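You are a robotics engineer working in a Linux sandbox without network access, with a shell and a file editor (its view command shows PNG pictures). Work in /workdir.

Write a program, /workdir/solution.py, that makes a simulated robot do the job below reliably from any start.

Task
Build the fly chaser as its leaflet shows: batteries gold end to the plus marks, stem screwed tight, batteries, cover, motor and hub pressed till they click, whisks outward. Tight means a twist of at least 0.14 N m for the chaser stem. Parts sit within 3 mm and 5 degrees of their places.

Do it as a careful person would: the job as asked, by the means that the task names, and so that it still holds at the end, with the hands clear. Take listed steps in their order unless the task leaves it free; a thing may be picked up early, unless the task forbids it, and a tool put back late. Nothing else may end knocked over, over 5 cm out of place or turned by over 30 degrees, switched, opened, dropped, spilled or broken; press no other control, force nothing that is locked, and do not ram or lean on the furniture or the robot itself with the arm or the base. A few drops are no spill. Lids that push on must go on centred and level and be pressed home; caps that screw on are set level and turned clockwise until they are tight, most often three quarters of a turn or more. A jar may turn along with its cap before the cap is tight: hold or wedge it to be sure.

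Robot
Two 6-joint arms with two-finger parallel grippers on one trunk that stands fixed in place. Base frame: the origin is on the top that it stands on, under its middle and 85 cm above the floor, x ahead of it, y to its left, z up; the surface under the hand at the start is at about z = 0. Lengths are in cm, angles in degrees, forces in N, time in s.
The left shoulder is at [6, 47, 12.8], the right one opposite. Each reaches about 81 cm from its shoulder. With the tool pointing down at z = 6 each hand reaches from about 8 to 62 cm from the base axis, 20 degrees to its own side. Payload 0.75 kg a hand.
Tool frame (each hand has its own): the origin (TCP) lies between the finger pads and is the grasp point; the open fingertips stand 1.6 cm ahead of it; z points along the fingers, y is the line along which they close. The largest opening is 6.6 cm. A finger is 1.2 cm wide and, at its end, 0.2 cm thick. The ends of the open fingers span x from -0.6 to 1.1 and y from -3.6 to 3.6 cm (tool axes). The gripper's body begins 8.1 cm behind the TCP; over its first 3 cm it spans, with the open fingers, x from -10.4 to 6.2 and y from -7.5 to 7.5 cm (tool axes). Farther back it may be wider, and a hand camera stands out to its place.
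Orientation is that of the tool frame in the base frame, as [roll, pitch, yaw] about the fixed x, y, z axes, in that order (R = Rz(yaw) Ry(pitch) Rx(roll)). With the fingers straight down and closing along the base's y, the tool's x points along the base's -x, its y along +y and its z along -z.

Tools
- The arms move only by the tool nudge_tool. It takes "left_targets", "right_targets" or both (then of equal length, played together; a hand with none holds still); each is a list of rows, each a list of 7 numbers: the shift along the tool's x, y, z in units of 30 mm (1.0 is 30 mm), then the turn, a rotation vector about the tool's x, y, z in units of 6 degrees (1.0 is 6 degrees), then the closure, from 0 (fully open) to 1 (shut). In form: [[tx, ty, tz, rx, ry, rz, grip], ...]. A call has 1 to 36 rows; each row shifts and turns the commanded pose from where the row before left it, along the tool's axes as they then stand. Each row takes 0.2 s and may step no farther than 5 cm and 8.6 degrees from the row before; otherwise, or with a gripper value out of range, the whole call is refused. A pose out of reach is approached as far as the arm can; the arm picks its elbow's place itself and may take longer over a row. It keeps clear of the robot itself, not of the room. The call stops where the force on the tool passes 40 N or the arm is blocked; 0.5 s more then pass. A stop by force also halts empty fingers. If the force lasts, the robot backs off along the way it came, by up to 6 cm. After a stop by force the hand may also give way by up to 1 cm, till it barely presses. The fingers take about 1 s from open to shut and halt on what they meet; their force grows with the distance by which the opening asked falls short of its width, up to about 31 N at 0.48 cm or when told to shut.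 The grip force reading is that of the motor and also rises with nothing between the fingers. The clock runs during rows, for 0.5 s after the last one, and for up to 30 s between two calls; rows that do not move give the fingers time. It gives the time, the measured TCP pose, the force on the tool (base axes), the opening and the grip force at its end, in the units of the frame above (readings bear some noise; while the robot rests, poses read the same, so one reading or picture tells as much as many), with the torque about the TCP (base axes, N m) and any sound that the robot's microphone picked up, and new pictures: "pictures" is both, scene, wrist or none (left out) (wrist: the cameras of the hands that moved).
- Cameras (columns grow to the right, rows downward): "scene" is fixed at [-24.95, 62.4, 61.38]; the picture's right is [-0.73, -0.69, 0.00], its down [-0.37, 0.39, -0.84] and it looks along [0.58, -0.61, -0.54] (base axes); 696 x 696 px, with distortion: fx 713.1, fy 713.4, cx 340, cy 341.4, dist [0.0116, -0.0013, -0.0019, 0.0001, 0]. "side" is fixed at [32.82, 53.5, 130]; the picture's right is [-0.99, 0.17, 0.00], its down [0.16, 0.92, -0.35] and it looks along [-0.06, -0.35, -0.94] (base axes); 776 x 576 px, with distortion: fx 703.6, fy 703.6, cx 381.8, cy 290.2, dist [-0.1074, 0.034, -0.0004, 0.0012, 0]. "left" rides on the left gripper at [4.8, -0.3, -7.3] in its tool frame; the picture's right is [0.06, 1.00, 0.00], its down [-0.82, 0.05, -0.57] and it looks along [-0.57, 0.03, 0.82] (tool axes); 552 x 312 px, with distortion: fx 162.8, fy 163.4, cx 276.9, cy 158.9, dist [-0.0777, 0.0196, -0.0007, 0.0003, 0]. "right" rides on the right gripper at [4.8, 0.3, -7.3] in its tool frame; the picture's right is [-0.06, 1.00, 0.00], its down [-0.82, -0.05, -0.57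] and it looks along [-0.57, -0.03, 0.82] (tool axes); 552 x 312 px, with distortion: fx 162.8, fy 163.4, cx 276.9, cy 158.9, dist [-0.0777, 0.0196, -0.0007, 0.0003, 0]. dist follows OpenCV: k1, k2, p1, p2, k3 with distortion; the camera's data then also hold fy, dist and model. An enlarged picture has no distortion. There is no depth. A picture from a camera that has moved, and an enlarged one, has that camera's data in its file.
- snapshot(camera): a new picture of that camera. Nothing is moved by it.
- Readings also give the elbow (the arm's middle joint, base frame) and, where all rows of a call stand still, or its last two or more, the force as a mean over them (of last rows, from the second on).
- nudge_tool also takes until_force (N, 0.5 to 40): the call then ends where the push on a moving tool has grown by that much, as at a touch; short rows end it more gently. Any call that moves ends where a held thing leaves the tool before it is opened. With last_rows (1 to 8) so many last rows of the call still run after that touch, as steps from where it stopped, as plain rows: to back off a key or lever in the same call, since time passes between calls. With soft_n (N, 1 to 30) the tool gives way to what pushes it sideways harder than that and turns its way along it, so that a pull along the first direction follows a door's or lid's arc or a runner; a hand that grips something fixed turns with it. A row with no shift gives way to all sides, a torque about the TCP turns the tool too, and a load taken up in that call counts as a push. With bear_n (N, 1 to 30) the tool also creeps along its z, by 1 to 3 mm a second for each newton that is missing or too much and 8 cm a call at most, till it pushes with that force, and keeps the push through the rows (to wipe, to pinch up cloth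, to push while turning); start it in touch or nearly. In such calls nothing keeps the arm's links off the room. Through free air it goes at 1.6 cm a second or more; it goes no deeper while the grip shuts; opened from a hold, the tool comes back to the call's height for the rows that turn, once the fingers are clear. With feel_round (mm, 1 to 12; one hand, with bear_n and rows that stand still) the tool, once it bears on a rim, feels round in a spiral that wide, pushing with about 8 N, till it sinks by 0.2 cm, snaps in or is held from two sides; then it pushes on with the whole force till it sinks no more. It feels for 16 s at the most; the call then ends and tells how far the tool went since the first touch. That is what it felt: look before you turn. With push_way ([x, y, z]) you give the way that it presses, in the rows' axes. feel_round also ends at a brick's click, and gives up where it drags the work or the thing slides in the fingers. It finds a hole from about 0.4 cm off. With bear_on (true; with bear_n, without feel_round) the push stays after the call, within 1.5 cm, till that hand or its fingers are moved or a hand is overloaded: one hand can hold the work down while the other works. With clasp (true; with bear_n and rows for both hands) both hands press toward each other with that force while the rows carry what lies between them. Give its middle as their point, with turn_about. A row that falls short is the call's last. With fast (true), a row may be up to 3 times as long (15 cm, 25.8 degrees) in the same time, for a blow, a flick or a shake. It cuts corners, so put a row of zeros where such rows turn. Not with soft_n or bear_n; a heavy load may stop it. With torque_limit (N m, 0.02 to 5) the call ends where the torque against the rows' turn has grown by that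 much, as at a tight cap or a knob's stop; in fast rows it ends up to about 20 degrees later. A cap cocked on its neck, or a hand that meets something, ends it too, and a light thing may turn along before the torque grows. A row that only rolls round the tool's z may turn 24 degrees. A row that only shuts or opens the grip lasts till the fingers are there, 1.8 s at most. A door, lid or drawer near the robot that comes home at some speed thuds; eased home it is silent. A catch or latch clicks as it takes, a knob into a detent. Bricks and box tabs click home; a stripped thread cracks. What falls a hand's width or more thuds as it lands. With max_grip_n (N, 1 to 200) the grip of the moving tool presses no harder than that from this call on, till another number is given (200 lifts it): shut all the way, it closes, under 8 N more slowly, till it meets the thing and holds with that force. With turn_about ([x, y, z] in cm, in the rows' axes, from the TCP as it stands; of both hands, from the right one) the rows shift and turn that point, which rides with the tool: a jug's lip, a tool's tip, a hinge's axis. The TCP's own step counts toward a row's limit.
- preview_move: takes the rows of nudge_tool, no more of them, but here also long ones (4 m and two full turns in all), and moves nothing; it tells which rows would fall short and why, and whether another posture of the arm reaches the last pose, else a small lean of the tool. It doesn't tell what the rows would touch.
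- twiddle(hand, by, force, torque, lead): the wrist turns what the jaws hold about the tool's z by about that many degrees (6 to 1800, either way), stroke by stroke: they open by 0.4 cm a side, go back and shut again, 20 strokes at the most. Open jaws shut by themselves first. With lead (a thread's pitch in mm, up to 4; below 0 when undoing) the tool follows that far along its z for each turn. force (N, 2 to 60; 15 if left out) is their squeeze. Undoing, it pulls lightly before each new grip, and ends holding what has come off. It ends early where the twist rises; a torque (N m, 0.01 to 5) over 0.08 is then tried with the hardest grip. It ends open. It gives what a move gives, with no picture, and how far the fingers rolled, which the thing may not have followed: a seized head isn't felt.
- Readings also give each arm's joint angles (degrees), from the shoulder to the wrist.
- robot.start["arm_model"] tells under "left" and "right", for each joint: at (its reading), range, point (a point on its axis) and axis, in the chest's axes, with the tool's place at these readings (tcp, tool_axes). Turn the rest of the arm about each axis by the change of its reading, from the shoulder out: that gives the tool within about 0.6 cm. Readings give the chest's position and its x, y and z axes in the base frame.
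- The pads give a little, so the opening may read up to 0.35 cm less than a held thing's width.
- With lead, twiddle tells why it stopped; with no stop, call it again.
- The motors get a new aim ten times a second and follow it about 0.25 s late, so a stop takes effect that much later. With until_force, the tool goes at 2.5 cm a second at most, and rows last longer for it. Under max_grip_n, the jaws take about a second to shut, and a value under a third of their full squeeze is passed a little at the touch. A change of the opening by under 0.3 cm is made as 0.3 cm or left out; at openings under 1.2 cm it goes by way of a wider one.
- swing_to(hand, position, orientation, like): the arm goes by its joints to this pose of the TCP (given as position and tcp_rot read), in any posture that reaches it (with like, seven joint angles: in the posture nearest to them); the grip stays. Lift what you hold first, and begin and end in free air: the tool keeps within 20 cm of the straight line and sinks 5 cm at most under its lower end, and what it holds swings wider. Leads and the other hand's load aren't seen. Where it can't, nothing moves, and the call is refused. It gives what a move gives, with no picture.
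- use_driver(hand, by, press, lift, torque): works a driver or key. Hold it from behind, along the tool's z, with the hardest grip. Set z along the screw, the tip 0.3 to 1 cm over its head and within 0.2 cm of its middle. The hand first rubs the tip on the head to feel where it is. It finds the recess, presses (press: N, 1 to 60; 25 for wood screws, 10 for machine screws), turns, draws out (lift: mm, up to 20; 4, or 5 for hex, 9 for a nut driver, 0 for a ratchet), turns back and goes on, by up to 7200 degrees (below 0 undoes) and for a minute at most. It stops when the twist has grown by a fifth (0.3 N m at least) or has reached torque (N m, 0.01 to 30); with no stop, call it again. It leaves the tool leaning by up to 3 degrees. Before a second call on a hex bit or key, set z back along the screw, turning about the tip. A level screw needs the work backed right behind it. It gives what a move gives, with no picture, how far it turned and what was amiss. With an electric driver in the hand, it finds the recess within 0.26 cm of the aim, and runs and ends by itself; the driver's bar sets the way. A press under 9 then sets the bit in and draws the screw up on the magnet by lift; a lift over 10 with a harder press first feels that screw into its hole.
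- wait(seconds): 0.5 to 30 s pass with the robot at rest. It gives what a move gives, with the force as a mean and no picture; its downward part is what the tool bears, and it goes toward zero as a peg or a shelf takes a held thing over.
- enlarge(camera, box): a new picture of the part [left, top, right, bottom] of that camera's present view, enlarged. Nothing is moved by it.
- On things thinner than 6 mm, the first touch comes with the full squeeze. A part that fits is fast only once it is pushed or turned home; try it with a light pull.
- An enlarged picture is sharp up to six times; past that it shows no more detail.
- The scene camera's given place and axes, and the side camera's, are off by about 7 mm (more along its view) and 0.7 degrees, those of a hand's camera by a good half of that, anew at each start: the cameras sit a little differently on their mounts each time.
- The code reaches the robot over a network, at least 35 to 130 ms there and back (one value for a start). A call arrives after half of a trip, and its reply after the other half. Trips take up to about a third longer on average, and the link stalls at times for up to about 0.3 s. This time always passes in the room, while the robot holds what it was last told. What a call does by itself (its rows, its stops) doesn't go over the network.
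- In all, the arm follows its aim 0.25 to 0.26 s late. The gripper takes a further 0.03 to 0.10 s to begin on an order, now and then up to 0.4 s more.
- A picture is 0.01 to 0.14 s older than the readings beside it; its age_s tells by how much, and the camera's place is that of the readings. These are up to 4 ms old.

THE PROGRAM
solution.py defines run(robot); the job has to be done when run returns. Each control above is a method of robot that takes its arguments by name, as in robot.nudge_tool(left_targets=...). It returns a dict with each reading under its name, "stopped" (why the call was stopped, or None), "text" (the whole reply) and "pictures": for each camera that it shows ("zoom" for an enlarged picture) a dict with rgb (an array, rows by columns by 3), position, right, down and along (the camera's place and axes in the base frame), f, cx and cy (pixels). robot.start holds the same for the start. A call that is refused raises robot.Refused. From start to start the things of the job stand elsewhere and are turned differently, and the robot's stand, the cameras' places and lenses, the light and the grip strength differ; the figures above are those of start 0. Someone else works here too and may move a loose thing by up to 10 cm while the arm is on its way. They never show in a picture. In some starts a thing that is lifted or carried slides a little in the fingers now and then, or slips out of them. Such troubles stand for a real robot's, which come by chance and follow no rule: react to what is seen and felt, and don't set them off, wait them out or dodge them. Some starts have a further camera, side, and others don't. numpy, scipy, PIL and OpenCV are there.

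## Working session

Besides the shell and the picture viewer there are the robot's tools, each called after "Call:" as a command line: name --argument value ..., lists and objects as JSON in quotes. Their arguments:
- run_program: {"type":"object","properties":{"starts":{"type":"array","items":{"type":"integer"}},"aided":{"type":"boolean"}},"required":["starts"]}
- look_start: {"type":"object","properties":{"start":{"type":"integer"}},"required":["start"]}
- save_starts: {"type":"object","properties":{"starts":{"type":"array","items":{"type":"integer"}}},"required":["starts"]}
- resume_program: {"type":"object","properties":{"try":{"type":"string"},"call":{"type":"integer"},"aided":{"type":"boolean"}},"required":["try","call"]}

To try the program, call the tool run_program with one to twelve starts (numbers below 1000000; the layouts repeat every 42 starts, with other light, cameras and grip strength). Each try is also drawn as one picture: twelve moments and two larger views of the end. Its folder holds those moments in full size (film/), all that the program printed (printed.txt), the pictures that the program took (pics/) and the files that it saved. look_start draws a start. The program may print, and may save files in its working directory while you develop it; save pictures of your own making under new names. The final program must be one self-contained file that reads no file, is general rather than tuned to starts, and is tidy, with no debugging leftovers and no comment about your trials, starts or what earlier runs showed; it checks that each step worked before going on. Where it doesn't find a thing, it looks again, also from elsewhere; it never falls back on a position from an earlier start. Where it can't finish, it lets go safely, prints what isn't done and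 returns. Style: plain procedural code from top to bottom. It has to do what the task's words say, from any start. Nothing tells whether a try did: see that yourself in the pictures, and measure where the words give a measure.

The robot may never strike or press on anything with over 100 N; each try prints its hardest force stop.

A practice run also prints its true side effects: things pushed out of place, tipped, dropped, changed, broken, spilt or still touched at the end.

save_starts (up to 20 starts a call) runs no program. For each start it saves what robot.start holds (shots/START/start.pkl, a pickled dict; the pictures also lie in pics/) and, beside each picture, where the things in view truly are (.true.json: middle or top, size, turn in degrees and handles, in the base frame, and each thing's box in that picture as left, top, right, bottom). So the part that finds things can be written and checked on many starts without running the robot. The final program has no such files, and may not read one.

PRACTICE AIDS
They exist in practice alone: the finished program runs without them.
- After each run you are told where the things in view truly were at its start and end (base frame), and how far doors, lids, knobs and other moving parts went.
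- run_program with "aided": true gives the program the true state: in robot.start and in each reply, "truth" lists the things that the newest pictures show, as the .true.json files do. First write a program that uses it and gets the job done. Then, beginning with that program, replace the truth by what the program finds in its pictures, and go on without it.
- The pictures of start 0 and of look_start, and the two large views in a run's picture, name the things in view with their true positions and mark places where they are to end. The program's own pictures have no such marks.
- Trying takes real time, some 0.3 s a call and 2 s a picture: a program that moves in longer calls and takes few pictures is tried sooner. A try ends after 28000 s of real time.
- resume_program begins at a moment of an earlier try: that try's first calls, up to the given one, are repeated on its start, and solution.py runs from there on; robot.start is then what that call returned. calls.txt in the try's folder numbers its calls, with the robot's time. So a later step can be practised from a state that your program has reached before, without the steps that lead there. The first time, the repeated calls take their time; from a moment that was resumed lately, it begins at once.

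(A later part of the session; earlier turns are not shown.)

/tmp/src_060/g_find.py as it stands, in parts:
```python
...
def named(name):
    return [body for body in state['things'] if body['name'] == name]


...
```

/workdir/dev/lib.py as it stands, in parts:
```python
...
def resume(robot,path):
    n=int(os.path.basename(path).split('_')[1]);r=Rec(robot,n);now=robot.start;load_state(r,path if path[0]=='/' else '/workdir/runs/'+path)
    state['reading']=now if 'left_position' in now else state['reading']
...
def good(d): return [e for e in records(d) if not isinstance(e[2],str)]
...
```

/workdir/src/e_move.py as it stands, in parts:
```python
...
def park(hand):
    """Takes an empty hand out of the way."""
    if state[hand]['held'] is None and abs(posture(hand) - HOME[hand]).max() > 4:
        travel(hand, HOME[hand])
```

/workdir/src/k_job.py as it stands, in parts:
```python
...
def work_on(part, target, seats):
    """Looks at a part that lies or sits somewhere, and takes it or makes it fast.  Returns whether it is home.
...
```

```bash
cd /workdir && cat dev/lib.py dev/full.py dev/build.py dev/sub.py dev/sum.sh; cat solution.py; ls dev; ls runs | tail -30; df -h /workdir | tail -1
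```

```text
"""dev helpers: loads the src modules"""
import glob,pickle,json,time,sys,os
for _f in sorted(glob.glob('/workdir/src/*.py')): exec(compile(open(_f).read(),_f,'exec'))
np.set_printoptions(precision=2,suppress=True,linewidth=200)
_s=open('/workdir/dev/shapes_p.py').read()
exec(_s[_s.index('def mkview'):])
ALL=pickle.load(open('/workdir/dev/truth.pkl','rb'))
def undist(p):
    K=np.array([[p['f'],0,p['cx']],[0,p['fy'],p['cy']],[0,0,1]]);K2=K.copy();K2[1,1]=p['f']
    return {**p,'rgb':cv2.undistort(p['rgb'],K,np.array(p['dist']),None,K2)}
def start(s): return pickle.load(open(f'/workdir/shots/{s}/start.pkl','rb'))
def crop(v,P,r,n=480):
    px,d=project(v,P);k=n/2/(r*v['f']/d)
    M=np.array([[k,0,n/2-k*px[0]],[0,k,n/2-k*px[1]]])
    return dict(v,rgb=cv2.warpAffine(v['rgb'],M,(n,n),flags=cv2.INTER_CUBIC),f=v['f']*k,c=v['c']*k+M[:,2])
def rd_tool(h,r): return pose(Rotation.from_euler('xyz',r[h+'_tcp_rot'],degrees=True).as_matrix(),r[h+'_position'])
def rd_q(h,r): return np.delete(r[h+'_joint angles'],2)
def tr(things,name): return [t for t in things if t['name']==name]
def room_from_truth(th):
    B=[make_body('table',np.eye(4)),make_body('trunk',np.eye(4))]
    for n,k in(('board','small parts board'),('leaflet','fly chaser leaflet'),('scale','market dial scale')):
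        for t in tr(th,k):B.append(make_body(n,pose(rot((t['yaw']+90)*Z),[*t['centre'][:2],0])))
    B.append(make_body('printer',B[2]['T']@shift(26.1,41,0)))
    for t in tr(th,'chaser stem'):B.append(make_body('stem',shift(*t['centre'][:2],.8)))
    for t in tr(th,'fly chaser base'):B.append(make_body('base',pose(rot(t['yaw']*Z),[*t['centre'][:2],.8])))
    for t in tr(th,'battery cover'):B.append(make_body('cover',pose(rot(t['yaw']*Z),[*t['centre'][:2],.8])))
    return B
def plot(series,xl,yl,w=300,h=220,grid=(1,.5),line=False):
    im=np.full((h,w,3),255,np.uint8);f=lambda x,y:(int((x-xl[0])/(xl[1]-xl[0])*w),int(h-(y-yl[0])/(yl[1]-yl[0])*h))
    for x in np.arange(np.ceil(xl[0]/grid[0]),xl[1]/grid[0])*grid[0]:cv2.line(im,f(x,yl[0]),f(x,yl[1]),(120,)*3 if x==0 else(220,)*3)
    for y in np.arange(np.ceil(yl[0]/grid[1]),yl[1]/grid[1])*grid[1]:cv2.line(im,f(xl[0],y),f(xl[1],y),(120,)*3 if y==0 else(220,)*3)
    for (xs,ys),c in zip(series,[(255,0,0),(0,0,255),(0,160,0),(0,160,200),(200,0,200),(0,0,0)]*9):
        P=[f(x,y) for x,y in zip(xs,ys) if np.isfinite(x+y)]
        for p in P:cv2.circle(im,p,2,c,-1)
        if line and P:cv2.polylines(im,[np.array(P)],False,c)
    return cv2.rectangle(im,(0,0),(w-1,h-1),(0,0,0))
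def pack(v): return {**{k:v[k] for k in('hand','joints','f','c','T')},'rgb':v['rgb'].round().clip(0,255).astype(np.uint8),'opening':float(2*v['hiders'][0]['shape']['points'][:,1][v['hiders'][0]['shape']['points'][:,1]>=0].min())}
def unpack(v):
    v=dict(v,rgb=v['rgb'].astype(np.float32));v['hiders']=[dict(shape=make_shape(finger_solids(v['opening'],HIDDEN)),T=v['T']@inv(state[v['hand']]['mount']))];v['maps']={};v['open']=sight_map(v,[]);return v
def bgr(v): return v['rgb'][...,::-1].clip(0,255).astype(np.uint8)
def truth_of(s):
    A=ALL[s%42];return A
def offline(D):
    class R: pass
    r=R();r.start=dict(pictures=D['start']);begin(r)
    for h in HANDS: state[h]['mount']=state[h]['seat']=D['seat'][h]
TN=dict(base='fly chaser base',battery='chaser battery',cover='battery cover',stem='chaser stem',motor='motor head',hub='red rotor hub',whisk='pink fly whisk',board='small parts board',leaflet='fly chaser leaflet',scale='market dial scale')
def versus(b,th,off=(0,0,0)):
    c=middle_of(b)-off;t=min(tr(th,TN[b['name']]),key=lambda t:norm(c-t['centre']));R=b['T'][:3,:3]
    yaw=heading(R[:,2] if b['name']=='motor' else R[:,0])
    return f"{b['name']:8s} m{b['match']:.2f} d{c-t['centre']} yaw {(yaw-t['yaw']+180)%360-180:.0f} tilt {angle(R[:,2],Z):.0f}/{t['tilt']}"
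class Rec:
    """records the replies"""
    def __init__(s,robot,n0=0):
        s.r=robot;s.start=robot.start;s.Refused=robot.Refused;s.n=n0;s.k=0;s.f=None;s.known=robot.start.get('truth',[]);s.put(('start',{},robot.start))
    def put(s,e):
        if s.f is None or s.f.tell()>30e6:s.f=open(f'rec{s.k or ""}.pkl','wb');s.k+=1
        pickle.dump(e,s.f);s.f.flush()
    def __getattr__(s,name):
        if name[0]=='_':raise AttributeError(name)
        def c(**k):
            s.n+=1
            try:r=getattr(s.r,name)(**k)
            except s.Refused as e:
                s.n-=1;s.put((name,k,str(e)));raise
            if r['pictures']:s.known=r.get('truth',[])
            s.put((name,k,{**r,'pictures':{a:{**b,'rgb':cv2.imencode('.png',b['rgb'],[cv2.IMWRITE_PNG_COMPRESSION,1])[1]} for a,b in r['pictures'].items()}}));return r
        return c
def records(d):
    L=[]
    for p in sorted(glob.glob(d+'/rec*.pkl')):
        f=open(p,'rb')
        while True:
            try:L.append(pickle.load(f))
            except EOFError:break
    return L
def vs(b):
    th=[t for t in getattr(state['robot'],'known',[]) if t['name']==TN[b['name']]]
    return versus(dict(b,shape=SHAPES[b['name']],match=b.get('match',0)),th) if th else f"{b['name']} m{b.get('match',0):.2f}"
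class Diverged(BaseException):pass
class Replay:
    class Refused(Exception):pass
    def __init__(s,d,n=0):
        s.L=records(d);s.start=s.L[0][2];s.n=n
    def __getattr__(s,name):
        if name[0]=='_':raise AttributeError(name)
        def c(**k):
            s.n+=1
            if s.n>=len(s.L) or s.L[s.n][0]!=name:raise Diverged(f'call {s.n}: {name} vs {s.L[s.n][0] if s.n<len(s.L) else None}')
            r=s.L[s.n][2]
            if isinstance(r,str):raise s.Refused(r)
            return {**r,'pictures':{a:{**b,'rgb':cv2.imdecode(b['rgb'],-1)} for a,b in r['pictures'].items()}}
        return c
def layout(d=None): return ALL[int((d or os.getcwd()).split('start')[-1])%42]
def save_state(label):
    n=state['robot'].n
    pickle.dump(dict({k:v for k,v in state.items() if k!='robot'},start=state['robot'].start),open(f'ck_{n:04d}_{label}.pkl','wb'))
def load_state(robot,path):
    S=pickle.load(open(path,'rb'));start=S.pop('start');state.clear();state.update(dict(clicks=0,tried=[]),**S,robot=robot)
    for h in HANDS:state[h].setdefault('came_from',None)
    for b in state['things']:
        if b.get('fixed') or b.pop('entered',0):b['trust']=2
        if 'T' in b:b['T']=pose(Rotation.from_matrix(b['T'][:3,:3]).as_matrix(),b['T'][:3,3])
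    robot.start=start
    for b in state['things']:
        if b['name'] in SHAPES:b['shape']=SHAPES[b['name']]
def resume(robot,path):
    n=int(os.path.basename(path).split('_')[1]);r=Rec(robot,n);now=robot.start;load_state(r,path if path[0]=='/' else '/workdir/runs/'+path)
    state['reading']=now if 'left_position' in now else state['reading']
def F(h): return state['reading'][h+'_force']
def sound(r):
    return [l for l in r['text'].split('\n') if any(w in l.lower() for w in('sound','heard','click','thud','crack'))]
def strain(h):
    q=read_joints(h);c=state[h]['command'];r=state['reading']
    W=np.r_[np.array(r.get(h+'_mean force',r[h+'_force']))/100,np.radians(r[h+'_ft_torque'])]
    return f"F{np.round(W[:3]*100)} defl{None if c is None else q-c+sag(h,q)} tau{np.degrees(jacobian(h,q).T@W)}"
_nd=[0]
def dump(views,lines):
    ims=[]
    for v in views:
        im=bgr(v).copy()
        for vv,b,l in lines:
            if vv is v:
                w=pull(v,b,l,1.2)[1];px=project(v,apply(b['T'],l['local']))[0]
                for p,ww in zip(px,w):cv2.circle(im,tuple(np.rint(p*16).astype(int)),18,(0,255,0) if ww>.4 else (255,0,255),-1,cv2.LINE_AA,4)
        ims.append(im)
    _nd[0]+=1;mont(ims,len(ims),f"fit{getattr(state['robot'],'n',0):04d}_{_nd[0]:03d}.jpg",640)
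def extra(r): return {k:v for k,v in r.items() if not k.startswith(('left','right','chest')) and k not in('text','t','truth','pictures','stops so far') and v}
def truth(name): return [(t['centre'],t['yaw'],t['tilt']) for t in getattr(state['robot'],'known',[]) if t['name']==TN[name]]
def verdict():
    with suppress(Exception):
        th=state['robot'].snapshot(camera='scene').get('truth',[])
        note('END',*[f"{n}{t['centre']}/{t['yaw']:.0f}/{t['tilt']}" for n in('base','cover','stem','motor','hub','whisk') for t in tr(th,TN[n])])
def offline_state(path):
    class R: Refused=KeyError;n=0
    load_state(R(),glob.glob('/workdir/runs/'+path)[0])
trace=[]
_log=[None]
def note(*a):
    if _log[0] is None:_log[0]=open('log.txt','w') if '/runs/' in os.getcwd() else sys.stdout
    print(getattr(state.get('robot'),'n',''),*[round(float(x),2) if isinstance(x,(float,np.floating)) else x for x in a],file=_log[0],flush=True)
def extra(r): return {k:(v[:90] if isinstance(v,str) else v) for k,v in r.items() if not k.startswith(('left','right','chest','stopped ')) and k not in('text','t','truth','pictures','stops so far') and v}
DRAW=[False]

run_job=run
def go_on(robot,pat):
    """continues the job from a checkpoint"""
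    resume(robot,glob.glob('/workdir/runs/'+pat)[0])
    done=[b['name'] for b in state['things'] if b.get('fixed')]
    try:
        for name,seat in STEPS:
            if name in done:done.remove(name)
            else:mount(name,seat)
    except Trouble as e:print('gave up',e)
    back_out()
    for h in HANDS:park(h)
    verdict()
def view_at(L,n):
    """the view of recorded call n (L without refusals), by the present calibration"""
    k=n
    while 'left_position' not in L[k][2]:k-=1
    state['reading']=L[k][2];hand=L[n][1]['camera'];shot=L[n][2]['pictures']['zoom']
    view = dict(hand=hand, joints=read_joints(hand), f=shot['f'], c=np.array([shot['cx'], shot['cy']]),
                rgb=cv2.GaussianBlur(cv2.imdecode(shot['rgb'],-1).astype(np.float32), (0, 0), 0.7), maps={},
                hiders=[dict(shape=make_shape(finger_solids(opening(hand), HIDDEN))), hand_shape(OTHER[hand])])
    return dict(place_view(view), open=sight_map(view, []))
def good(d): return [e for e in records(d) if not isinstance(e[2],str)]
def stock_views(d):
    """the views that take_stock found the parts in; the state is that at the end of it, without the parts"""
    offline_state(d+'/ck_*_stock.pkl');n=int(glob.glob('/workdir/runs/'+d+'/ck_*_stock.pkl')[0].split('ck_')[1][:4])
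    L=good('/workdir/runs/'+d);V=[]
    for k in range(1,n+1):
        if L[k][0]=='enlarge':
            b=L[k][1]['box']
            if b[2]-b[0] in(300,552) and b[1]==0:V.append(view_at(L,k))
    state['things']=[b for b in state['things'] if b['name'] not in JOINTS]
    return V,L
exec(open('/workdir/dev/lib.py').read())
def run(robot): run_job(Rec(robot))
import glob,re
s=''.join(open(f).read() for f in sorted(glob.glob('/workdir/src/*.py')))
s='\n'.join(l for l in s.split('\n') if not l.rstrip().endswith('# debug'))
open('/workdir/dev/built.py','w').write(s)
import ast,builtins,symtable
t=symtable.symtable(s,'built','exec');G={x.get_name() for x in t.get_symbols() if x.is_assigned() or x.is_imported() or x.is_namespace()}
used=set()
def walk(t):
    for x in t.get_symbols():
        if x.is_referenced() and (x.is_global() or t.get_type()=='module'):used.add(x.get_name())
    for c in t.get_children():walk(c)
walk(t)
print(len(s.split('\n')),'lines; undefined',sorted(n for n in used-G if not hasattr(builtins,n)),'unused',sorted(G-used),'longest',max(map(len,s.split('\n'))))
def sub(f,a,b,n=1):
    f='/workdir/src/'+f+'.py' if '/' not in f else f
    s=open(f).read();assert s.count(a)>=1,(f,a);open(f,'w').write(s.replace(a,b) if n==0 else s.replace(a,b,n))
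#!/bin/bash
cd /workdir/runs
for d in $1*; do echo "== $d"; grep 'TROUBLE\|END\|HOME' $d/log.txt | cut -c1-330 | sed 's/HOME \([a-z]*\).*/\1/; s/TROUBLE/!/' | tr '\n' ';'; echo; done
exec(open('/workdir/dev/lib.py').read())
def run(robot): run_job(Rec(robot))
__pycache__
aim.py
at.py
att.py
build.py
built.py
c1.py
c2.py
c3.py
c4.py
cal.pkl
cal1.py
cal2.py
cal3.py
crop.py
fr1.py
full.py
g1.py
g2.py
holder.py
jr.py
jumps.py
k0.py
lib.py
lp.py
lp2.py
m.py
m_base.py
m_finger.py
m_parts.py
m_room.py
m_whisk.py
marg.py
mont.py
off.py
p1.py
pl.py
queue.txt
r1.py
replay.py
s.sh
sag.py
shapes_p.py
show.py
stiff.py
sub.py
sum.sh
t.py
t1.py
tab.py
tab2.py
tru.py
truth.pkl
tw.py
v.py
why.py
world.py
x_motor.py
058_start28
058_start35
058_start4
058_start7
058_start8
058_start9
059_start1
059_start10
059_start11
059_start12
059_start3
059_start5
059_start6
059_start7
060_start1
060_start14
060_start15
060_start16
060_start17
060_start18
060_start19
060_start6
061_start20
061_start21
061_start22
061_start23
061_start25
061_start26
061_start27
061_start29
/dev/vda        252G   12G   70G  14% /
```

```bash
cd /workdir && cat > /tmp/pop.py <<'E'
exec(open('/workdir/dev/lib.py').read())
import re
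for d in sorted(glob.glob('/workdir/runs/0[56]*')):
    if not os.path.exists(d+'/log.txt'):continue
    t=open(d+'/log.txt').read().split('\n')
    for i,l in enumerate(t):
        if 'pop' in l:
            print('==',d)
            for x in t[max(i-7,0):i+9]:print('   ',x[:230])
E
python3 /tmp/pop.py; grep -h -o "'heard': '[^']*'" runs/0[56]*/log.txt | sed 's/[0-9.]\+/N/g' | sort | uniq -c | sort -rn | head -30
```

```text
== /workdir/runs/058_start28
    381 creep 71:2,4/0 71:0,-1/0 50:5,2/0 41:0,-2/0 33:1,1/0 31:-1,-3/0 32:-5,-14/0 28:-4,9/0 28:-3,14/0 27:-8,0/1 26:-5,-1/0 26:-6,-5/1 22:-6,-5/0 21:15,1/0 21:10,-11/1 [ 0.1  -0.04 -0.18]
    384 cmp 0.54 0.68 held [ 0.11  0.   -0.05  0.21 -2.8  -0.12] on [ 0.   -0.   -0.02 -0.18 -0.24 -0.04]
    384 misfit [ 0.2  -0.03  0.91] 5.21
    390 creep 71:19,-3/0 65:3,0/1 57:1,-3/1 45:0,-3/2 29:1,-4/2 16:0,-4/2 [ 0.   -0.05 -0.06]
    390 push [ 0.   -0.05 -0.61 -0.39  5.86  0.34] [-0.1  1.   5.9]
    391 push [-0.01 -0.05 -0.58 -0.4   5.96  0.29] [-0.9 -2.9  6.4]
    392 nudge_tool {'heard': 'snap'}
    395 nudge_tool {'heard': 'pop'}
    405 battery  m0.61 d[-0.19 -0.14  0.12] yaw 0 tilt 5/11
    405   by base 0.6 [-0.02 -0.11  0.05 -0.18  0.23  0.  ]
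    405 misfit [-0.09 -0.01  0.02] 1.69
    405 HOME battery [([30.6, 2.0, 4.1], -179.0, 11), ([30.5, 5.2, 4.1], -179.0, 7)]
    414 cover    m0.68 d[-0.13 -0.09 -0.02] yaw 180 tilt 1/0
    414   by board 0.87 [-0.05  0.21  0.32 -0.    0.   -0.09]
    414 misfit [ 6.81 14.51 -2.35] 17.21
    414 plan right direct 2.12 [-0.    0.    4.26] [-0.19 -0.07 -0.98] 1.32 1.8 
== /workdir/runs/059_start11
    331 creep 40:0,0/0 40:0,0/2 40:-1,1/7 [-0.01  0.01 -0.4 ]
    331 push [ 0.01 -0.03 -1.28  0.08  0.04 -0.02] [ 0.6 -1.1 15.5]
    332 push [ 0.01 -0.03 -1.28  0.13  0.07 -0.03] [ 1.9 -3.  19.3]
    333 push [ 0.02 -0.04 -1.29  0.2   0.11 -0.04] [-1.6  2.5 20.3]
    334 push [ 0.02 -0.04 -1.29  0.2   0.11 -0.04] [ 1.5 -1.9 26.1]
    335 push [ 0.02 -0.04 -1.29  0.2   0.11 -0.04] [ 1.6 -2.1 29.2]
    336 push [ 0.03 -0.05 -1.29  0.19  0.11  0.07] [-0.7  5.5 28.4]
    339 nudge_tool {'heard': 'pop'}
    346 battery  m0.61 d[ 0.11 -0.32  0.19] yaw -1 tilt 2/56
    346   by board 0.94 [ 0.1  -0.   -0.15 -0.   -0.    0.05]
    346   by base 0.63 [ 0.05  0.04 -0.04 -0.09  0.08 -0.11]
    346 misfit [-0.01  0.01  0.03] 2.48
    346 HOME battery [([22.2, 35.2, 1.5], -114.0, 11), ([24.0, 2.3, 4.1], 59.0, 56)]
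    354 battery  m0.67 d[ 0.24 -0.37  0.18] yaw -1 tilt 0/11
    354   by board 0.68 [-0.1   0.02  0.12 -0.    0.    0.01]
    354 misfit [26.56 16.19 -2.51] 171.42
== /workdir/runs/060_start14
    155 creep 102:9,10/0 82:0,3/0 59:-2,6/0 39:-3,-1/0 24:-8,-2/0 [-0.04  0.02 -0.03]
    159 creep 83:-4,1/0 67:-6,4/0 42:-2,-2/0 19:-3,2/0 [-0.05  0.03 -0.03]
    162 cmp 0.68 0.7 held [-0.03 -0.    0.02 -0.02 -0.75 -0.61] on [ 0.   -0.01 -0.01  0.09  0.11 -0.03]
    162 misfit [ 0.08 -0.01  0.69] 0.96
    164 creep 49:-8,-1/0 14:6,-2/-1 [ 0.04  0.01 -0.08]
    164 push [ 0.04  0.01 -0.63 -0.1   0.41 -0.52] [-0.5 -1.9  3.3]
    165 nudge_tool {'heard': 'snap'}
    168 nudge_tool {'heard': 'pop'}
    179 battery  m0.59 d[ 0.53 -0.23  0.22] yaw -0 tilt 11/11
    179   by base 0.7 [ 0.01  0.01  0.    0.6  -0.07 -0.04]
    179 misfit [-0.    0.06  0.01] 0.14
    179 HOME battery [([25.6, 38.4, 0.7], 13.0, 79), ([32.5, 11.9, 4.1], 9.0, 11)]
    187 battery  m0.83 d[ 0.72 -0.19  0.17] yaw -0 tilt 1/79
    187   by board 0.58 [-0.16 -0.16  0.1   0.    0.   -0.  ]
    187   by whisk 0.82 [-0.23 -0.01  0.01  1.32  6.14 -1.05]
    187 misfit [-2.55 24.09 -3.45] 4.08
    157 'heard': 'snap'
      4 'heard': 'thud'
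      3 'heard': 'pop'
      1 'heard': 'thud, thud'
```

```bash
cd /workdir && cat > /tmp/pop.py <<'E'
exec(open('/workdir/dev/lib.py').read())
for d,a,b in (('060_start14',162,171),('059_start11',334,341),('058_start28',390,397)):
    L=good('/workdir/runs/'+d);print('==',d)
    for k in range(a,b):
        n,args,r=L[k]
        h=[x for x in HANDS if x+'_targets' in args]
        if not h:print(k,n);continue
        h=h[0];rows=np.array(args[h+'_targets'])
        print(k,n,len(rows),'sum',rows[:,:6].sum(0)*[3,3,3,6,6,6],'grip',round(rows[-1,6],2),'t',r['t'],r[h+'_position'],r[h+'_force'],r[h+'_opening'],r.get('heard'))
        if r.get('heard')=='pop':print(r['text'])
E
python3 /tmp/pop.py; cat runs/060_start14/calls.txt | sed -n 160,172p | cut -c1-200; ls runs/060_start14 | head -50
```

```text
== 060_start14
162 enlarge
163 nudge_tool 1 sum [ 0.06 -0.    0.2  -0.01  0.13 -0.04] grip 1.0 t 151.2 [33.02, 12.53, 5.46] [-1.5, 1.7, 1.5] 1.33 None
164 nudge_tool 1 sum [-0.02 -0.02  0.2   0.05 -0.08  0.03] grip 1.0 t 152.0 [33.04, 12.5, 5.4] [-0.5, -1.9, 3.3] 1.33 None
165 nudge_tool 3 sum [ 0.11  0.16  0.4  -0.54  0.31  0.03] grip 1.0 t 153.1 [33.04, 12.5, 5.19] [0.8, -0.9, 5.0] 1.33 snap
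166 nudge_tool 4 sum [-0.12 -0.48 -0.8   1.32 -0.64 -0.11] grip 1.0 t 154.5 [33.04, 12.49, 5.19] [-4.2, 7.4, -3.2] 1.33 None
167 nudge_tool 4 sum [ 0.   -0.01 -0.    0.01 -0.    0.01] grip 1.0 t 155.9 [33.04, 12.49, 5.19] [-4.0, 6.8, -2.7] 1.33 None
168 nudge_tool 1 sum [0. 0. 0. 0. 0. 0.] grip 0.66 t 157.2 [33.01, 12.55, 5.19] [-1.5, 2.3, -0.4] 2.22 pop
t: 157.2
left_position: [33.01, 12.55, 5.19]
left_tcp_rot: [177.9, 2.2, -172.0]
left_force: [-1.5, 2.3, -0.4]
left_mean force: [-0.9, 1.99, -0.84]
left_ft_torque: [-0.16, -0.04, 0.0]
left_opening: 2.22
left_grip_force: 0.0
left_joint angles: [53.2, 22.6, 0.0, 93.2, -3.2, 65.0, 62.6]
left_elbow: [16.19, 33.4, 38.2]
right_position: [28.63, 2.49, 6.29]
right_tcp_rot: [-146.5, -35.7, 11.5]
right_force: [-2.1, -1.3, 0.4]
right_mean force: [-1.44, -0.91, 0.43]
right_ft_torque: [-0.05, 0.0, -0.03]
right_opening: 6.59
right_grip_force: 0.1
right_joint angles: [67.4, 21.3, 0.0, 107.5, -53.4, 6.8, -84.4]
right_elbow: [12.3, -31.8, 38.6]
left joints allow a turn about the tool's z of: [230.0, -110.0]
chest position: [-0.0, 0.01, 12.82]
chest axes: [[1.0, 0.0, 0.0], [0.0, 1.0, 0.0], [0.0, 0.0, 1.0]]
heard: pop
169 nudge_tool 6 sum [-0.07 -0.21 -5.69  0.94 -0.46 -0.05] grip 0.66 t 159.0 [32.92, 12.41, 9.87] [0.2, 0.8, -6.1] 2.22 None
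170 nudge_tool 5 sum [ 5.58 -2.23 -9.91  0.09  0.92  0.05] grip 0.0 t 160.7 [27.94, -1.04, 16.59] [1.8, 8.1, -1.5] 6.59 None
== 059_start11
334 nudge_tool 3 sum [ 0.17 -0.18  0.46  0.57  0.43 -0.02] grip 0.91 t 294.0 [24.31, 2.0, 6.18] [1.5, -1.9, 26.1] 0.6 None
335 nudge_tool 3 sum [ 0.17 -0.18  0.46  0.57  0.43 -0.02] grip 0.91 t 295.2 [24.31, 2.0, 6.18] [1.6, -2.1, 29.2] 0.6 None
336 nudge_tool 3 sum [ 0.17 -0.18  0.46  0.57  0.43 -0.02] grip 0.91 t 296.4 [24.3, 2.01, 6.18] [-0.7, 5.5, 28.4] 0.55 None
337 nudge_tool 3 sum [ 0.17 -0.18  0.46  0.57  0.43 -0.02] grip 0.91 t 297.5 [24.31, 2.01, 6.18] [1.5, -2.4, 36.3] 0.6 None
338 nudge_tool 4 sum [-1.47  1.78 -4.82 -5.83 -4.39  0.11] grip 0.91 t 299.0 [24.3, 1.99, 6.17] [0.2, -1.1, 1.0] 0.62 None
339 nudge_tool 5 sum [-0.63  0.52 -5.7  -1.02 -0.28 -0.7 ] grip 0.91 t 300.5 [24.37, 2.11, 11.04] [0.2, -0.4, -5.6] 0.6 pop
t: 300.5
left_position: [24.37, 2.11, 11.04]
left_tcp_rot: [178.3, 5.2, 56.9]
left_force: [0.2, -0.4, -5.6]
left_ft_torque: [-0.11, -0.02, -0.11]
left_opening: 0.6
left_grip_force: 0.1
left_joint angles: [66.3, 24.3, 0.0, 78.8, 3.6, 72.7, -57.7]
left_elbow: [13.11, 30.69, 37.69]
right_position: [25.03, -38.0, 30.8]
right_tcp_rot: [-177.3, 4.0, 178.3]
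right_force: [0.0, 0.7, -0.3]
right_ft_torque: [0.03, 0.01, -0.06]
right_opening: 6.6
right_grip_force: 0.0
right_joint angles: [29.5, -27.3, 0.0, 100.8, -4.5, 104.5, 30.0]
right_elbow: [-1.39, -51.2, 42.19]
left joints allow a turn about the tool's z of: [110.0, -230.0]
chest position: [0.0, 0.01, 12.8]
chest axes: [[1.0, 0.0, 0.0], [0.0, 1.0, 0.0], [0.0, 0.0, 1.0]]
heard: pop
340 nudge_tool 1 sum [0. 0. 0. 0. 0. 0.] grip 0.0 t 302.1 [24.39, 2.1, 11.16] [-0.5, -2.0, -4.3] 6.55 None
== 058_start28
390 nudge_tool 1 sum [ 0.02 -0.01  0.2  -0.    0.   -0.  ] grip 1.0 t 411.9 [30.46, 2.17, 5.4] [-0.1, 1.0, 5.9] 1.29 None
391 nudge_tool 3 sum [ 0.15 -0.21  0.56  0.68  0.35 -0.04] grip 1.0 t 413.1 [30.47, 2.17, 5.37] [-0.9, -2.9, 6.4] 1.33 None
392 nudge_tool 3 sum [ 0.15 -0.21  0.56  0.68  0.35 -0.04] grip 1.0 t 414.2 [30.49, 2.15, 5.3] [-0.5, -1.3, 11.1] 1.29 snap
393 nudge_tool 4 sum [-0.42  0.63 -1.83 -2.27 -0.97  0.  ] grip 1.0 t 415.6 [30.49, 2.15, 5.3] [3.4, 10.1, 2.2] 1.29 None
394 nudge_tool 4 sum [ 0.   -0.   -0.    0.11  0.05  0.  ] grip 1.0 t 417.0 [30.49, 2.15, 5.3] [3.2, 5.1, 0.9] 1.29 None
395 nudge_tool 1 sum [0. 0. 0. 0. 0. 0.] grip 0.67 t 418.4 [30.5, 2.18, 5.19] [2.1, 5.8, 0.4] 2.18 pop
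t: 418.4
left_position: [27.68, 10.34, 8.14]
left_tcp_rot: [145.1, -49.3, -46.8]
left_force: [0.7, 0.9, 0.6]
left_mean force: [-0.14, 0.53, 0.91]
left_ft_torque: [0.01, -0.08, -0.07]
left_opening: 6.59
left_grip_force: 0.2
left_joint angles: [42.6, 7.6, 0.0, 132.2, 99.1, 38.5, 75.0]
left_elbow: [13.3, 40.3, 41.69]
right_position: [30.5, 2.18, 5.19]
right_tcp_rot: [176.8, 5.4, 179.6]
right_force: [2.1, 5.8, 0.4]
right_mean force: [4.08, 8.01, 1.39]
right_ft_torque: [0.02, 0.11, 0.01]
right_opening: 2.18
right_grip_force: 0.1
right_joint angles: [64.8, 40.2, 0.0, 62.9, -3.7, 71.7, 66.0]
right_elbow: [16.19, -25.39, 31.89]
right joints allow a turn about the tool's z of: [110.0, -240.0]
chest position: [0.01, 0.01, 12.81]
chest axes: [[1.0, 0.0, 0.0], [0.0, 1.0, 0.0], [0.0, 0.0, 1.0]]
heard: pop
396 nudge_tool 6 sum [-0.03  0.59 -6.05 -1.3  -0.42 -0.43] grip 0.67 t 420.2 [30.25, 2.14, 10.04] [-0.4, 2.0, -5.4] 2.18 None
160 150.1 s wait
161 150.2 s enlarge
162 150.2 s enlarge
163 151.2 s nudge_tool
164 152.0 s nudge_tool
165 153.1 s nudge_tool
166 154.5 s nudge_tool
167 155.9 s nudge_tool
168 157.2 s nudge_tool
169 159.0 s nudge_tool
170 160.7 s nudge_tool
171 162.5 s swing_to
172 164.3 s swing_to
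calls.txt
ck_0102_stock.pkl
ck_0130_battery.pkl
ck_0169_battery.pkl
ck_0179_battery_home.pkl
ck_0204_battery.pkl
ck_0246_battery.pkl
ck_0256_battery_home.pkl
ck_0322_cover.pkl
ck_0341_cover.pkl
ck_0458_cover.pkl
ck_0512_cover.pkl
ck_0521_cover_home.pkl
ck_0547_stem.pkl
ck_0589_stem.pkl
ck_0673_stem.pkl
ck_0680_stem_home.pkl
ck_0710_motor.pkl
ck_0754_motor.pkl
ck_0801_motor.pkl
ck_0808_motor_home.pkl
ck_0837_hub.pkl
ck_0872_hub.pkl
ck_0909_hub.pkl
ck_0916_hub_home.pkl
ck_0943_whisk.pkl
ck_0986_whisk.pkl
ck_0996_whisk_home.pkl
ck_1022_whisk.pkl
ck_1072_whisk.pkl
ck_1082_whisk_home.pkl
film
film.png
fit0139_001.jpg
fit0146_002.jpg
fit0150_003.jpg
fit0162_004.jpg
fit0214_005.jpg
fit0221_006.jpg
fit0226_007.jpg
fit0237_008.jpg
fit0469_009.jpg
fit0475_010.jpg
fit0484_011.jpg
fit0496_012.jpg
fit0558_013.jpg
fit0564_014.jpg
fit0575_015.jpg
fit0586_016.jpg
fit0720_017.jpg
```

```bash
cd /workdir && grep -n "heard\|HOME\|top\|misfit" runs/059_start11/log.txt | sed -n 1,30p | cut -c1-160; cat > solution.py <<'E'
exec(open('/workdir/dev/lib.py').read())
def run(robot):
    resume(robot,glob.glob('/workdir/runs/060_start14/ck_0169*')[0])
    part=[b for b in named('battery') if b.get('trust')][0];target=named('base')[0];seat=STEPS[0][1]
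    for k in range(3):
        state['clicks']=0
        work_on(part,target,np.array([seat]))
        print('press',k,'clicks',state['clicks'])
    park('left');park('right')
E
```

```text
10:242 misfit [16.2  16.36 -3.35] 143.13
24:291 misfit [-0.01  0.02  0.55] 2.65
27:295 nudge_tool {'heard': 'snap'}
30:308 misfit [-0.03  0.03  0.09] 4.87
31:308 top left 0.03 0.6 [-0.04 -0.07 -1.  ]
41:339 nudge_tool {'heard': 'pop'}
45:346 misfit [-0.01  0.01  0.03] 2.48
46:346 HOME battery [([22.2, 35.2, 1.5], -114.0, 11), ([24.0, 2.3, 4.1], 59.0, 56)]
49:354 misfit [26.56 16.19 -2.51] 171.42
63:405 misfit [-0.   -0.    0.66] 1.42
70:414 nudge_tool {'heard': 'snap'}
74:427 misfit [-0.01  0.   -0.03] 0.44
75:427 HOME battery [([21.3, 4.0, 4.1], 58.0, 6), ([24.1, 2.3, 4.1], 58.0, 56)]
76:436 misfit [ -7.22 -12.64  -2.45] 88.05
84:500 misfit [ -8.83 -17.87  -1.88] 89.18
98:557 misfit [-0.02  0.06  1.42] 1.43
106:570 nudge_tool {'heard': 'snap'}
110:583 misfit [ 0.05  0.02 -0.04] 0.94
111:583 HOME cover [([22.7, 3.1, 5.0], -123.0, 0)]
114:592 misfit [ -9.93 -18.88  -2.53] 1.22
128:651 misfit [-0.01  0.05  0.63] 0.63
133:663 misfit [-0.04  0.05  0.43] 2.41
134:663 top left 0.04 2.18 [-0.04  0.02 -1.  ]
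143:726 nudge_tool {'stopped': 'stopped in row 31 (left hand): the torque grew by the amount asked; the commanded pose is '}
148:747 misfit [-0.03  0.08  0.23] 2.39
149:747 HOME stem [([26.7, 9.6, 10.1], 156.0, 0)]
165:1019 misfit [-16.75 -35.89 -13.72] 89.16
179:1070 misfit [ 0.01 -0.03  0.93] 0.73
183:1088 misfit [ 0.02 -0.    0.64] 0.11
184:1088 top left 0.28 2.2 [ 0.03 -0.06 -1.  ]
```

Call:
resume_program --try "060_start14" --call 169 --aided true

```text
start 14: the program ran to its end; ended at 283 s after 119 calls; force stops 3, the hardest at 47 N; side effects: none; picture: runs/062_start14/film.png
truly, at the start (base frame, cm): fly chaser base middle [35.2, 13.9, 2.9], turned 9.0 degrees; pink fly whisk middle [38.1, 29.2, 0.8], turned -162.0 degrees; pink fly whisk middle [20.5, 34.8, 0.4], turned 88.0 degrees; chaser battery middle [25.6, 38.4, 0.7], turned 13.0 degrees; chaser battery middle [27.2, 23.1, 1.5], turned -133.0 degrees; battery cover middle [26.1, -16.2, 2.8], turned -177.0 degrees; chaser stem middle [37.7, -9.0, 7.5], turned 90.0 degrees; motor head middle [47.5, -17.4, 1.7], turned -18.0 degrees; red rotor hub middle [19.8, -21.5, 0.8], turned 87.0 degrees; small parts board middle [32.2, 6.0, 1.6], turned -90.0 degrees; market dial scale pan middle [56.7, 29.5, 20.3], slid to 0.0 (shut 0.0, open 1.6); fly chaser leaflet middle [58.7, -5.0, 13.3], turned -89.0 degrees; market dial scale middle [56.4, 29.6, 8.5], turned -97.0 degrees; cookie can lid middle [26.5, 43.6, 0.2], turned 90.0 degrees; label printer print button middle [51.0, 44.5, 7.8], slid to -0.0 (shut 0.0, open 0.2); empty cookie can middle [27.0, 54.0, 5.0], turned 90.0 degrees
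truly, at the end (base frame, cm): fly chaser base middle [35.2, 13.9, 2.9], turned 9.0 degrees; pink fly whisk middle [38.1, 29.2, 0.8], turned -162.0 degrees; pink fly whisk middle [20.5, 34.8, 0.4], turned 88.0 degrees; chaser battery middle [25.6, 38.4, 0.7], turned 13.0 degrees; chaser battery middle [32.5, 11.9, 4.1], turned 9.0 degrees; battery cover middle [26.1, -16.2, 2.8], turned -177.0 degrees; chaser stem middle [37.7, -9.0, 7.5], turned 90.0 degrees; motor head middle [47.5, -17.4, 1.7], turned -18.0 degrees; red rotor hub middle [19.8, -21.5, 0.8], turned 87.0 degrees; cookie can lid middle [26.5, 43.6, 0.2], turned 90.0 degrees; order card middle [28.0, -32.0, 0.0], turned -90.0 degrees; empty cookie can middle [27.0, 54.0, 5.0], turned 90.0 degrees; wafer rolls bag middle [31.9, -48.9, 1.3]; cookie can lid middle [27.0, 65.0, 10.2], turned 90.0 degrees; impulse bag sealer press arm middle [55.0, -41.4, 13.2], turned to -24.0 degrees (shut -24.0, open 0.0); market dial scale pan middle [56.7, 29.5, 20.3], slid to 0.0 (shut 0.0, open 1.6)
truly, parts that move: market dial scale pan slides from 0 (shut) to 16 (open) mm: 0 at the start, 0 to 0 on the way, 0 at the end; label printer print button slides from 0 (shut) to 2 (open) mm: -0 at the start, -0 to -0 on the way, -0 at the end; impulse bag sealer press arm turns from -24 (shut) to 0 (open) degrees: -24 at the start, -24 to -24 on the way, -24 at the end; impulse bag sealer film dial turns from 0 (shut) to 90 (open) degrees: 0 at the start, 0 to 0 on the way, 0 at the end
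press 0 clicks 1
press 1 clicks 0
press 2 clicks 0
```

```bash
cd /workdir && grep -n "clicks\|clicked" src/*.py | cut -c1-200; sed -n '/cover /,$p' runs/061_start23/log.txt | cut -c1-200 | head -120; ls runs/061_start23/ck*
```

```text
src/e_move.py:27:    state.update(robot=robot, reading=robot.start, stirred=False, doubt=0, clicks=0, things=[], empty=[], tried=[], random=np.random.default_rng(0))
src/e_move.py:63:def clicked(reply):
src/e_move.py:75:    state.update(reading=reply, stirred=control != 'wait', clicks=state['clicks'] + clicked(reply))
src/f_look.py:22:    shot, state['clicks'] = reply['pictures']['zoom'], state['clicks'] + clicked(reply)
src/j_hold.py:170:    state[OTHER[hand]]['held'], state[hand]['held'], state['clicks'] = None, body, 0
src/j_seat.py:80:    """Presses along a way with a force that grows by steps till something clicks, or the tool gets as far as pose T.
src/j_seat.py:83:    clicks, across = state['clicks'], unit(np.cross(T[:3, 1], way))
src/j_seat.py:87:        if state['clicks'] > clicks or miss @ way < 0 or state['reading']['stopped']:
src/j_seat.py:128:        if state['clicks'] or aside < 0.2 and above < entry - 0.25 and turned < 6:
src/j_seat.py:135:    if part['name'] in ('battery', 'cover') and angle(tool(hand)[:3, 2], way) < 30 and not state['clicks']:
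src/j_seat.py:164:    most, step = (3, 3) if name == 'whisk' else (18, 3) if state['clicks'] else (42, 3) if part['tries'] < 2 else (56, 14)
src/k_job.py:88:            if arm['held'] is not None and state['clicks']:
src/k_job.py:122:    fast = part.get('tight') if name == 'stem' else state['clicks'] or tries > 3
src/k_job.py:180:    state.update(doubt=0, clicks=0, empty=[], tried=[])
372 cover    m0.69 d[-0.07 -0.01  0.06] yaw -1 tilt 10/9
372   by board 0.95 [ 0.01  0.   -0.5   0.   -0.   -0.03]
372 misfit [ 9.7  14.91 -2.54] 49.11
372 plan left direct 3.23 [0.39 0.   4.18] [ 0.05 -0.18 -0.98] 1.32 1.8 
380 hover 0.67 125 [-0.13  0.17  0.    0.98  0.64  0.44]
392 creep 193:16,9/0 173:15,7/0 150:0,0/0 125:0,3/1 112:0,1/1 98:-5,15/1 91:-4,27/1 71:0,10/1 58:0,5/2 28:1,4/2 19:-1,10/3 [-0.02  0.08 -0.02]
393 shut 1.29 32.8
397 held 0.7 [ 0.05  0.19 -0.11 -0.07  0.92  0.04]
397 carry left direct 0.62
400 TROUBLE the cover slipped out of the fingers
401 nudge_tool {'stopped': 'stopped in row 1 (left hand): the held thing left the tool; the commanded pose is now the '}
409 chaser 0.32 [ 0.05 -0.16 -0.4  -0.62 -0.79  0.03]
454 found whisk[43. 30.  2.]0.72 whisk[25. 20.  2.]0.61 motor[ 40. -17.   3.]0.60 hub[ 20. -25.   2.]0.77 stem[37. -9.  8.]0.57 cover[28.  8.  6.]0.67
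463 cover    m0.44 d[-0.26 -0.39 -1.09] yaw 6 tilt 162/21
463 misfit [-0.5  -1.24  4.23] 161.99
463 plan left handover 24.73 [-0.38  3.27 -0.03] [ 0.3  -0.25 -0.92] 0.2 1.8 
469 hover 0.76 76 [ 0.5  -0.01 -0.08  3.12  5.94 -0.88]
483 creep 179:-11,6/0 177:-14,16/1 149:2,7/0 130:1,11/2 120:4,5/2 110:1,11/3 99:0,20/4 77:-3,1/2 72:-1,6/5 68:5,13/6 67:4,16/10 63:-2,23/11 63:-3,24/11 [ 0.1   0.09 -0.65]
483 TROUBLE the fingers do not get at the cover
493 chaser 0.58 [ 0.04 -0.2  -0.77 -1.09 -3.1   0.55]
500 absent 0.25
500 misfit [-0.84 -1.22  4.85] 164.0
500 TROUBLE the cover is not where it should be
509 chaser 0.24 [ 0.45  0.02  0.62  1.14  3.11 -0.84]
549 found whisk[43. 30.  2.]0.72 motor[ 40. -17.   3.]0.60 hub[ 20. -25.   2.]0.77 stem[37. -9.  8.]0.57 whisk[25. 18.  2.]0.58 cover[46. 10.  3.]0.56
559 cover    m0.42 d[17.08  0.21 -4.31] yaw 91 tilt 176/22
559   by board 0.95 [-0.17  0.    1.04 -0.02 -0.    0.06]
559 misfit [-18.96   0.6    1.04] 177.63
559 plan left handover 25.78 [-0.2  -3.27  0.02] [ 0.06 -0.04 -1.  ] 0.2 1.8 
564 hover 0.65 57 [ 0.25  0.   -0.01  1.2  -5.38  0.44]
579 creep 173:-3,8/0 167:-16,2/0 168:-11,7/2 149:-2,4/1 144:-2,7/3 144:6,7/4 144:4,11/5 130:7,9/5 110:-2,-6/3 94:-5,-3/5 72:-3,0/5 49:-1,6/4 39:-7,9/5 21:-3,10/6 [ 0.01  0.08 -0.04]
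580 shut 0.0 25.2
584 held 0.75 [ 1.04  0.44 -0.73 -7.82 10.01 -3.18]
584 carry left handover 22.59
584 meet 22.59 [0.23 0.   4.32] [-0.41  0.   -0.91]
589 held 0.19 [-2.1  -0.38  1.35 -1.   25.64 -0.62]
597 held 0.22 [  2.29   0.13   1.11   1.07 -30.03   1.92]
597 TROUBLE the cover does not show in the fingers
607 chaser 0.38 [ 0.07 -0.06  0.53 -1.75 -0.43  1.22]
609 held 0.22 [-2.5  -0.26  0.48 -0.77 17.65 -2.84]
617 held 0.18 [-0.21 -0.15  1.77 -2.74 -5.28  6.05]
617 TROUBLE the cover does not show in the fingers
627 chaser 0.52 [ 0.06 -0.24  0.64 -0.06  0.15 -0.96]
629 held 0.22 [-2.5  -0.15  0.83 -5.8  18.28 -4.29]
637 held 0.23 [ -1.21  -0.26   2.27  -0.16 -26.98   1.79]
637 TROUBLE the cover does not show in the fingers
646 chaser 0.47 [-0.03  0.25  0.03 -0.19  0.67  1.71]
646 lay [26.56 -6.07  4.86] [ 0.  0. -1.]
654 held 0.07 [ 1.13  0.02 -1.98 -1.37  1.34  1.16]
662 held 0.09 [ 3.6  -0.87 -0.35  3.84 -9.9  -4.87]
669 creep 137:25,-9/0 93:31,-18/-1 90:20,10/-1 68:-5,6/-1 57:-5,7/-1 40:-6,6/0 [-0.02 -0.03 -0.04]
680 absent 0.0
680 misfit [ 3.29 12.41  1.21] 178.47
680 TROUBLE the cover is not where it should be
691 chaser 0.32 [ 0.04  0.28 -0.36 -0.14 -0.25  0.  ]
731 found whisk[43. 30.  2.]0.72 motor[ 40. -17.   3.]0.60 hub[ 20. -25.   2.]0.77 stem[37. -9.  8.]0.57 whisk[25. 18.  2.]0.58 cover[29.  8.  6.]0.66
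740 cover    m0.47 d[-0.19 -0.21 -1.55] yaw -1 tilt 161/22
740   by board 0.75 [ 0.2   0.66 -0.31  0.03  0.    0.02]
740   by base 0.53 [ 0.22  0.26  0.12  1.39  0.24 -1.15]
740 misfit [-2.04 -1.68  3.41] 160.97
740 plan left handover 27.05 [-0.58 -3.27 -0.01] [ 0.22 -0.25 -0.94] 0.2 1.8 
745 hover 0.74 86 [ 0.29 -0.16  0.51 -1.64  1.86  1.54]
758 creep 189:-5,-5/0 171:-7,3/0 149:-8,5/0 134:-8,15/0 117:-14,19/0 98:-15,1/0 94:-14,3/5 93:-16,6/5 89:-17,9/10 83:-26,18/13 84:-27,16/9 83:-26,19/13 [-0.09 -0.05 -0.87]
758 TROUBLE the fingers do not get at the cover
768 chaser 0.56 [-0.18 -0.44 -0.43  0.54 -1.76 -0.24]
775 cover    m0.52 d[-0.36 -0.65 -1.27] yaw 0 tilt 157/23
775   by board 0.71 [ 0.18 -0.53  0.12  0.03 -0.   -0.02]
775   by base 0.54 [-0.01 -0.06  0.41  1.35  1.62  0.15]
775 misfit [-2.35 -1.67  3.57] 155.7
775 plan left handover 27.92 [ 0.38  3.27 -0.03] [-0.43 -0.28 -0.86] 0.2 1.8 
780 hover 0.63 89 [ 0.35  0.63  0.16 -1.3   0.72  0.47]
796 creep 159:-7,-1/0 155:0,1/1 155:-4,5/1 131:-6,-9/1 133:-4,2/1 133:-5,5/1 125:-7,6/2 103:-11,-5/2 99:-12,-3/4 96:0,8/4 92:7,16/7 92:6,15/8 96:-4,6/11 96:-5,4/10 96:-6,4/10 [-0.43 -0.33 -0.83]
796 TROUBLE the fingers do not get at the cover
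806 chaser 0.48 [ 0.24  0.39 -0.22 -1.6   0.3   0.05]
813 cover    m0.57 d[-0.17 -0.3  -1.53] yaw -0 tilt 160/23
813   by board 0.83 [-0.16  0.38  0.    0.01 -0.01 -0.02]
813   by base 0.65 [ 0.06  0.01  0.25 -0.4  -0.58  0.09]
813 misfit [-2.12 -1.45  3.48] 162.32
813 plan left handover 33.76 [ 0.38 -3.27 -0.03] [-0.42 -0.23 -0.88] 0.2 0.8 
818 hover 0.87 71 [ 0.2   0.15  0.35 -2.02  1.38  0.86]
832 creep 193:-7,2/0 177:-13,-3/0 155:3,-6/0 135:0,-11/0 120:-15,-11/0 101:-9,-2/0 88:0,12/1 86:0,11/2 83:-2,11/7 83:-2,11/6 83:1,9/10 83:-2,13/12 83:-1,12/13 [-0.33 -0.3  -0.66]
832 TROUBLE the fingers do not get at the cover
842 chaser 0.38 [-0.49 -0.06 -0.34  0.99 -2.44  0.33]
849 cover    m0.50 d[-0.63 -0.73 -1.48] yaw 1 tilt 159/23
849   by board 0.84 [-0.33  0.    0.05  0.01 -0.03  0.01]
849   by base 0.53 [-0.21 -0.5  -0.13 -0.06  0.46 -0.05]
849 misfit [-1.66 -1.73  3.58] 159.23
849 plan left handover 39.57 [-0.2   3.27  0.02] [-0.22 -0.27 -0.94] 0.2 1.8 
854 hover 0.51 74 [ 0.54  0.22  0.22  2.27  0.7  -0.47]
866 creep 179:-6,-8/0 167:2,0/0 152:-6,1/1 150:-12,12/2 144:-19,21/5 141:-6,27/4 140:-6,27/7 140:-11,23/12 141:-11,21/7 144:-10,14/9 143:-10,15/13 [-0.44 -0.19 -1.36]
866 TROUBLE the fingers do not get at the cover
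875 chaser 0.39 [-0.16  0.1  -0.49 -0.63 -1.18 -0.41]
920 found whisk[43. 30.  2.]0.72 motor[ 40. -17.   3.]0.60 hub[ 20. -25.   2.]0.77 stem[37. -9.  8.]0.57 whisk[25. 18.  2.]0.58 cover[ 30. -28.   2.]0.55
929 cover    m0.42 d[ -0.02 -38.46  -4.79] yaw 13 tilt 167/22
929 misfit [ 3.   34.67 -0.06] 167.05
929 plan right handover 23.17 [ 0.01 -3.27 -0.11] [ 0.21 -0.23 -0.95] 0.2 1.8 
934 hover 0.41 96 [ 0.37  0.33 -0.58  2.71  2.69 -0.53]
949 creep 191:-7,8/0 194:-12,3/2 192:-19,-8/4 179:-2,-5/3 175:-9,-5/5 160:-1,-6/6 140:1,-5/6 123:2,-1/7 97:-2,-9/7 79:-2,0/7 59:1,-3/8 58:0,-5/13 57:0,-4/13 [ 0.09 -0.14 -0.54]
949 TROUBLE the fingers do not get at the cover
960 chaser 0.25 [ 0.03  0.23 -0.17 -0.6   0.06 -0.36]
969 absent 0.38
969 misfit [ 3.   34.67 -0.06] 167.05
969 TROUBLE the cover is not where it should be
979 chaser 0.34 [-0.14  0.4  -0.13  0.19 -1.26  0.15]
1020 found whisk[43. 30.  2.]0.72 motor[ 40. -17.   3.]0.60 hub[ 20. -25.   2.]0.77 stem[37. -9.  8.]0.57 whisk[25. 18.  2.]0.58 cover[30.  9.  5.]0.61
1029 cover    m0.46 d[-0.26 -0.51 -1.36] yaw -179 tilt 159/22
1029   by board 0.47 [ 0.21 -0.33  0.29  0.01 -0.    0.  ]
1029   by base 0.55 [ 0.06  0.37  0.07  0.2  -0.08 -0.22]
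1029 misfit [-2.34 -2.71  3.41] 158.42
1029 plan left handover 36.98 [ 0.35 -3.27 -0.47] [ 0.22 -0.37 -0.9 ] 0.2 1.8 
1034 hover 0.73 103 [-0.23  0.5   0.06 -0.37 -0.38 -0.08]
1046 creep 182:-3,8/0 162:1,1/0 142:3,-4/1 112:9,-13/1 105:4,-7/2 99:-3,5/3 94:-5,12/9 86:-13,22/8 83:-26,15/10 80:-28,17/11 79:-27,21/11 [-0.02  0.   -0.87]
1046 TROUBLE the fingers do not get at the cover
1056 chaser 0.45 [-0.23 -0.06 -0.4   0.18 -1.46 -0.01]
1063 cover    m0.51 d[-0.04 -0.53 -1.35] yaw 180 tilt 162/19
1063   by base 0.64 [ 0.25 -0.11  0.36  0.12 -0.02 -0.12]
1063 misfit [-2.9  -2.36  3.14] 160.84
1063 plan left handover 36.51 [-0.2   3.27  0.02] [-0.13 -0.28 -0.95] 0.2 1.8 
1068 hover 0.88 87 [ 0.02  0.42  0.21  0.11 -0.48  0.01]
1081 creep 182:-5,8/0 162:5,4/1 136:3,3/0 123:0,-3/1 101:-3,-7/0 92:-4,0/4 91:-8,10/6 91:-9,13/10 90:-9,14/12 91:-9,13/9 90:-10,13/11 90:-11,13/15 [-0.21 -0.12 -0.88]
runs/061_start23/ck_0101_stock.pkl
runs/061_start23/ck_0131_battery.pkl
runs/061_start23/ck_0177_battery.pkl
runs/061_start23/ck_0236_battery.pkl
runs/061_start23/ck_0278_battery.pkl
runs/061_start23/ck_0285_battery_home.pkl
runs/061_start23/ck_0309_battery.pkl
runs/061_start23/ck_0353_battery.pkl
runs/061_start23/ck_0362_battery_home.pkl
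runs/061_start23/ck_0394_cover.pkl
runs/061_start23/ck_0581_cover.pkl
```

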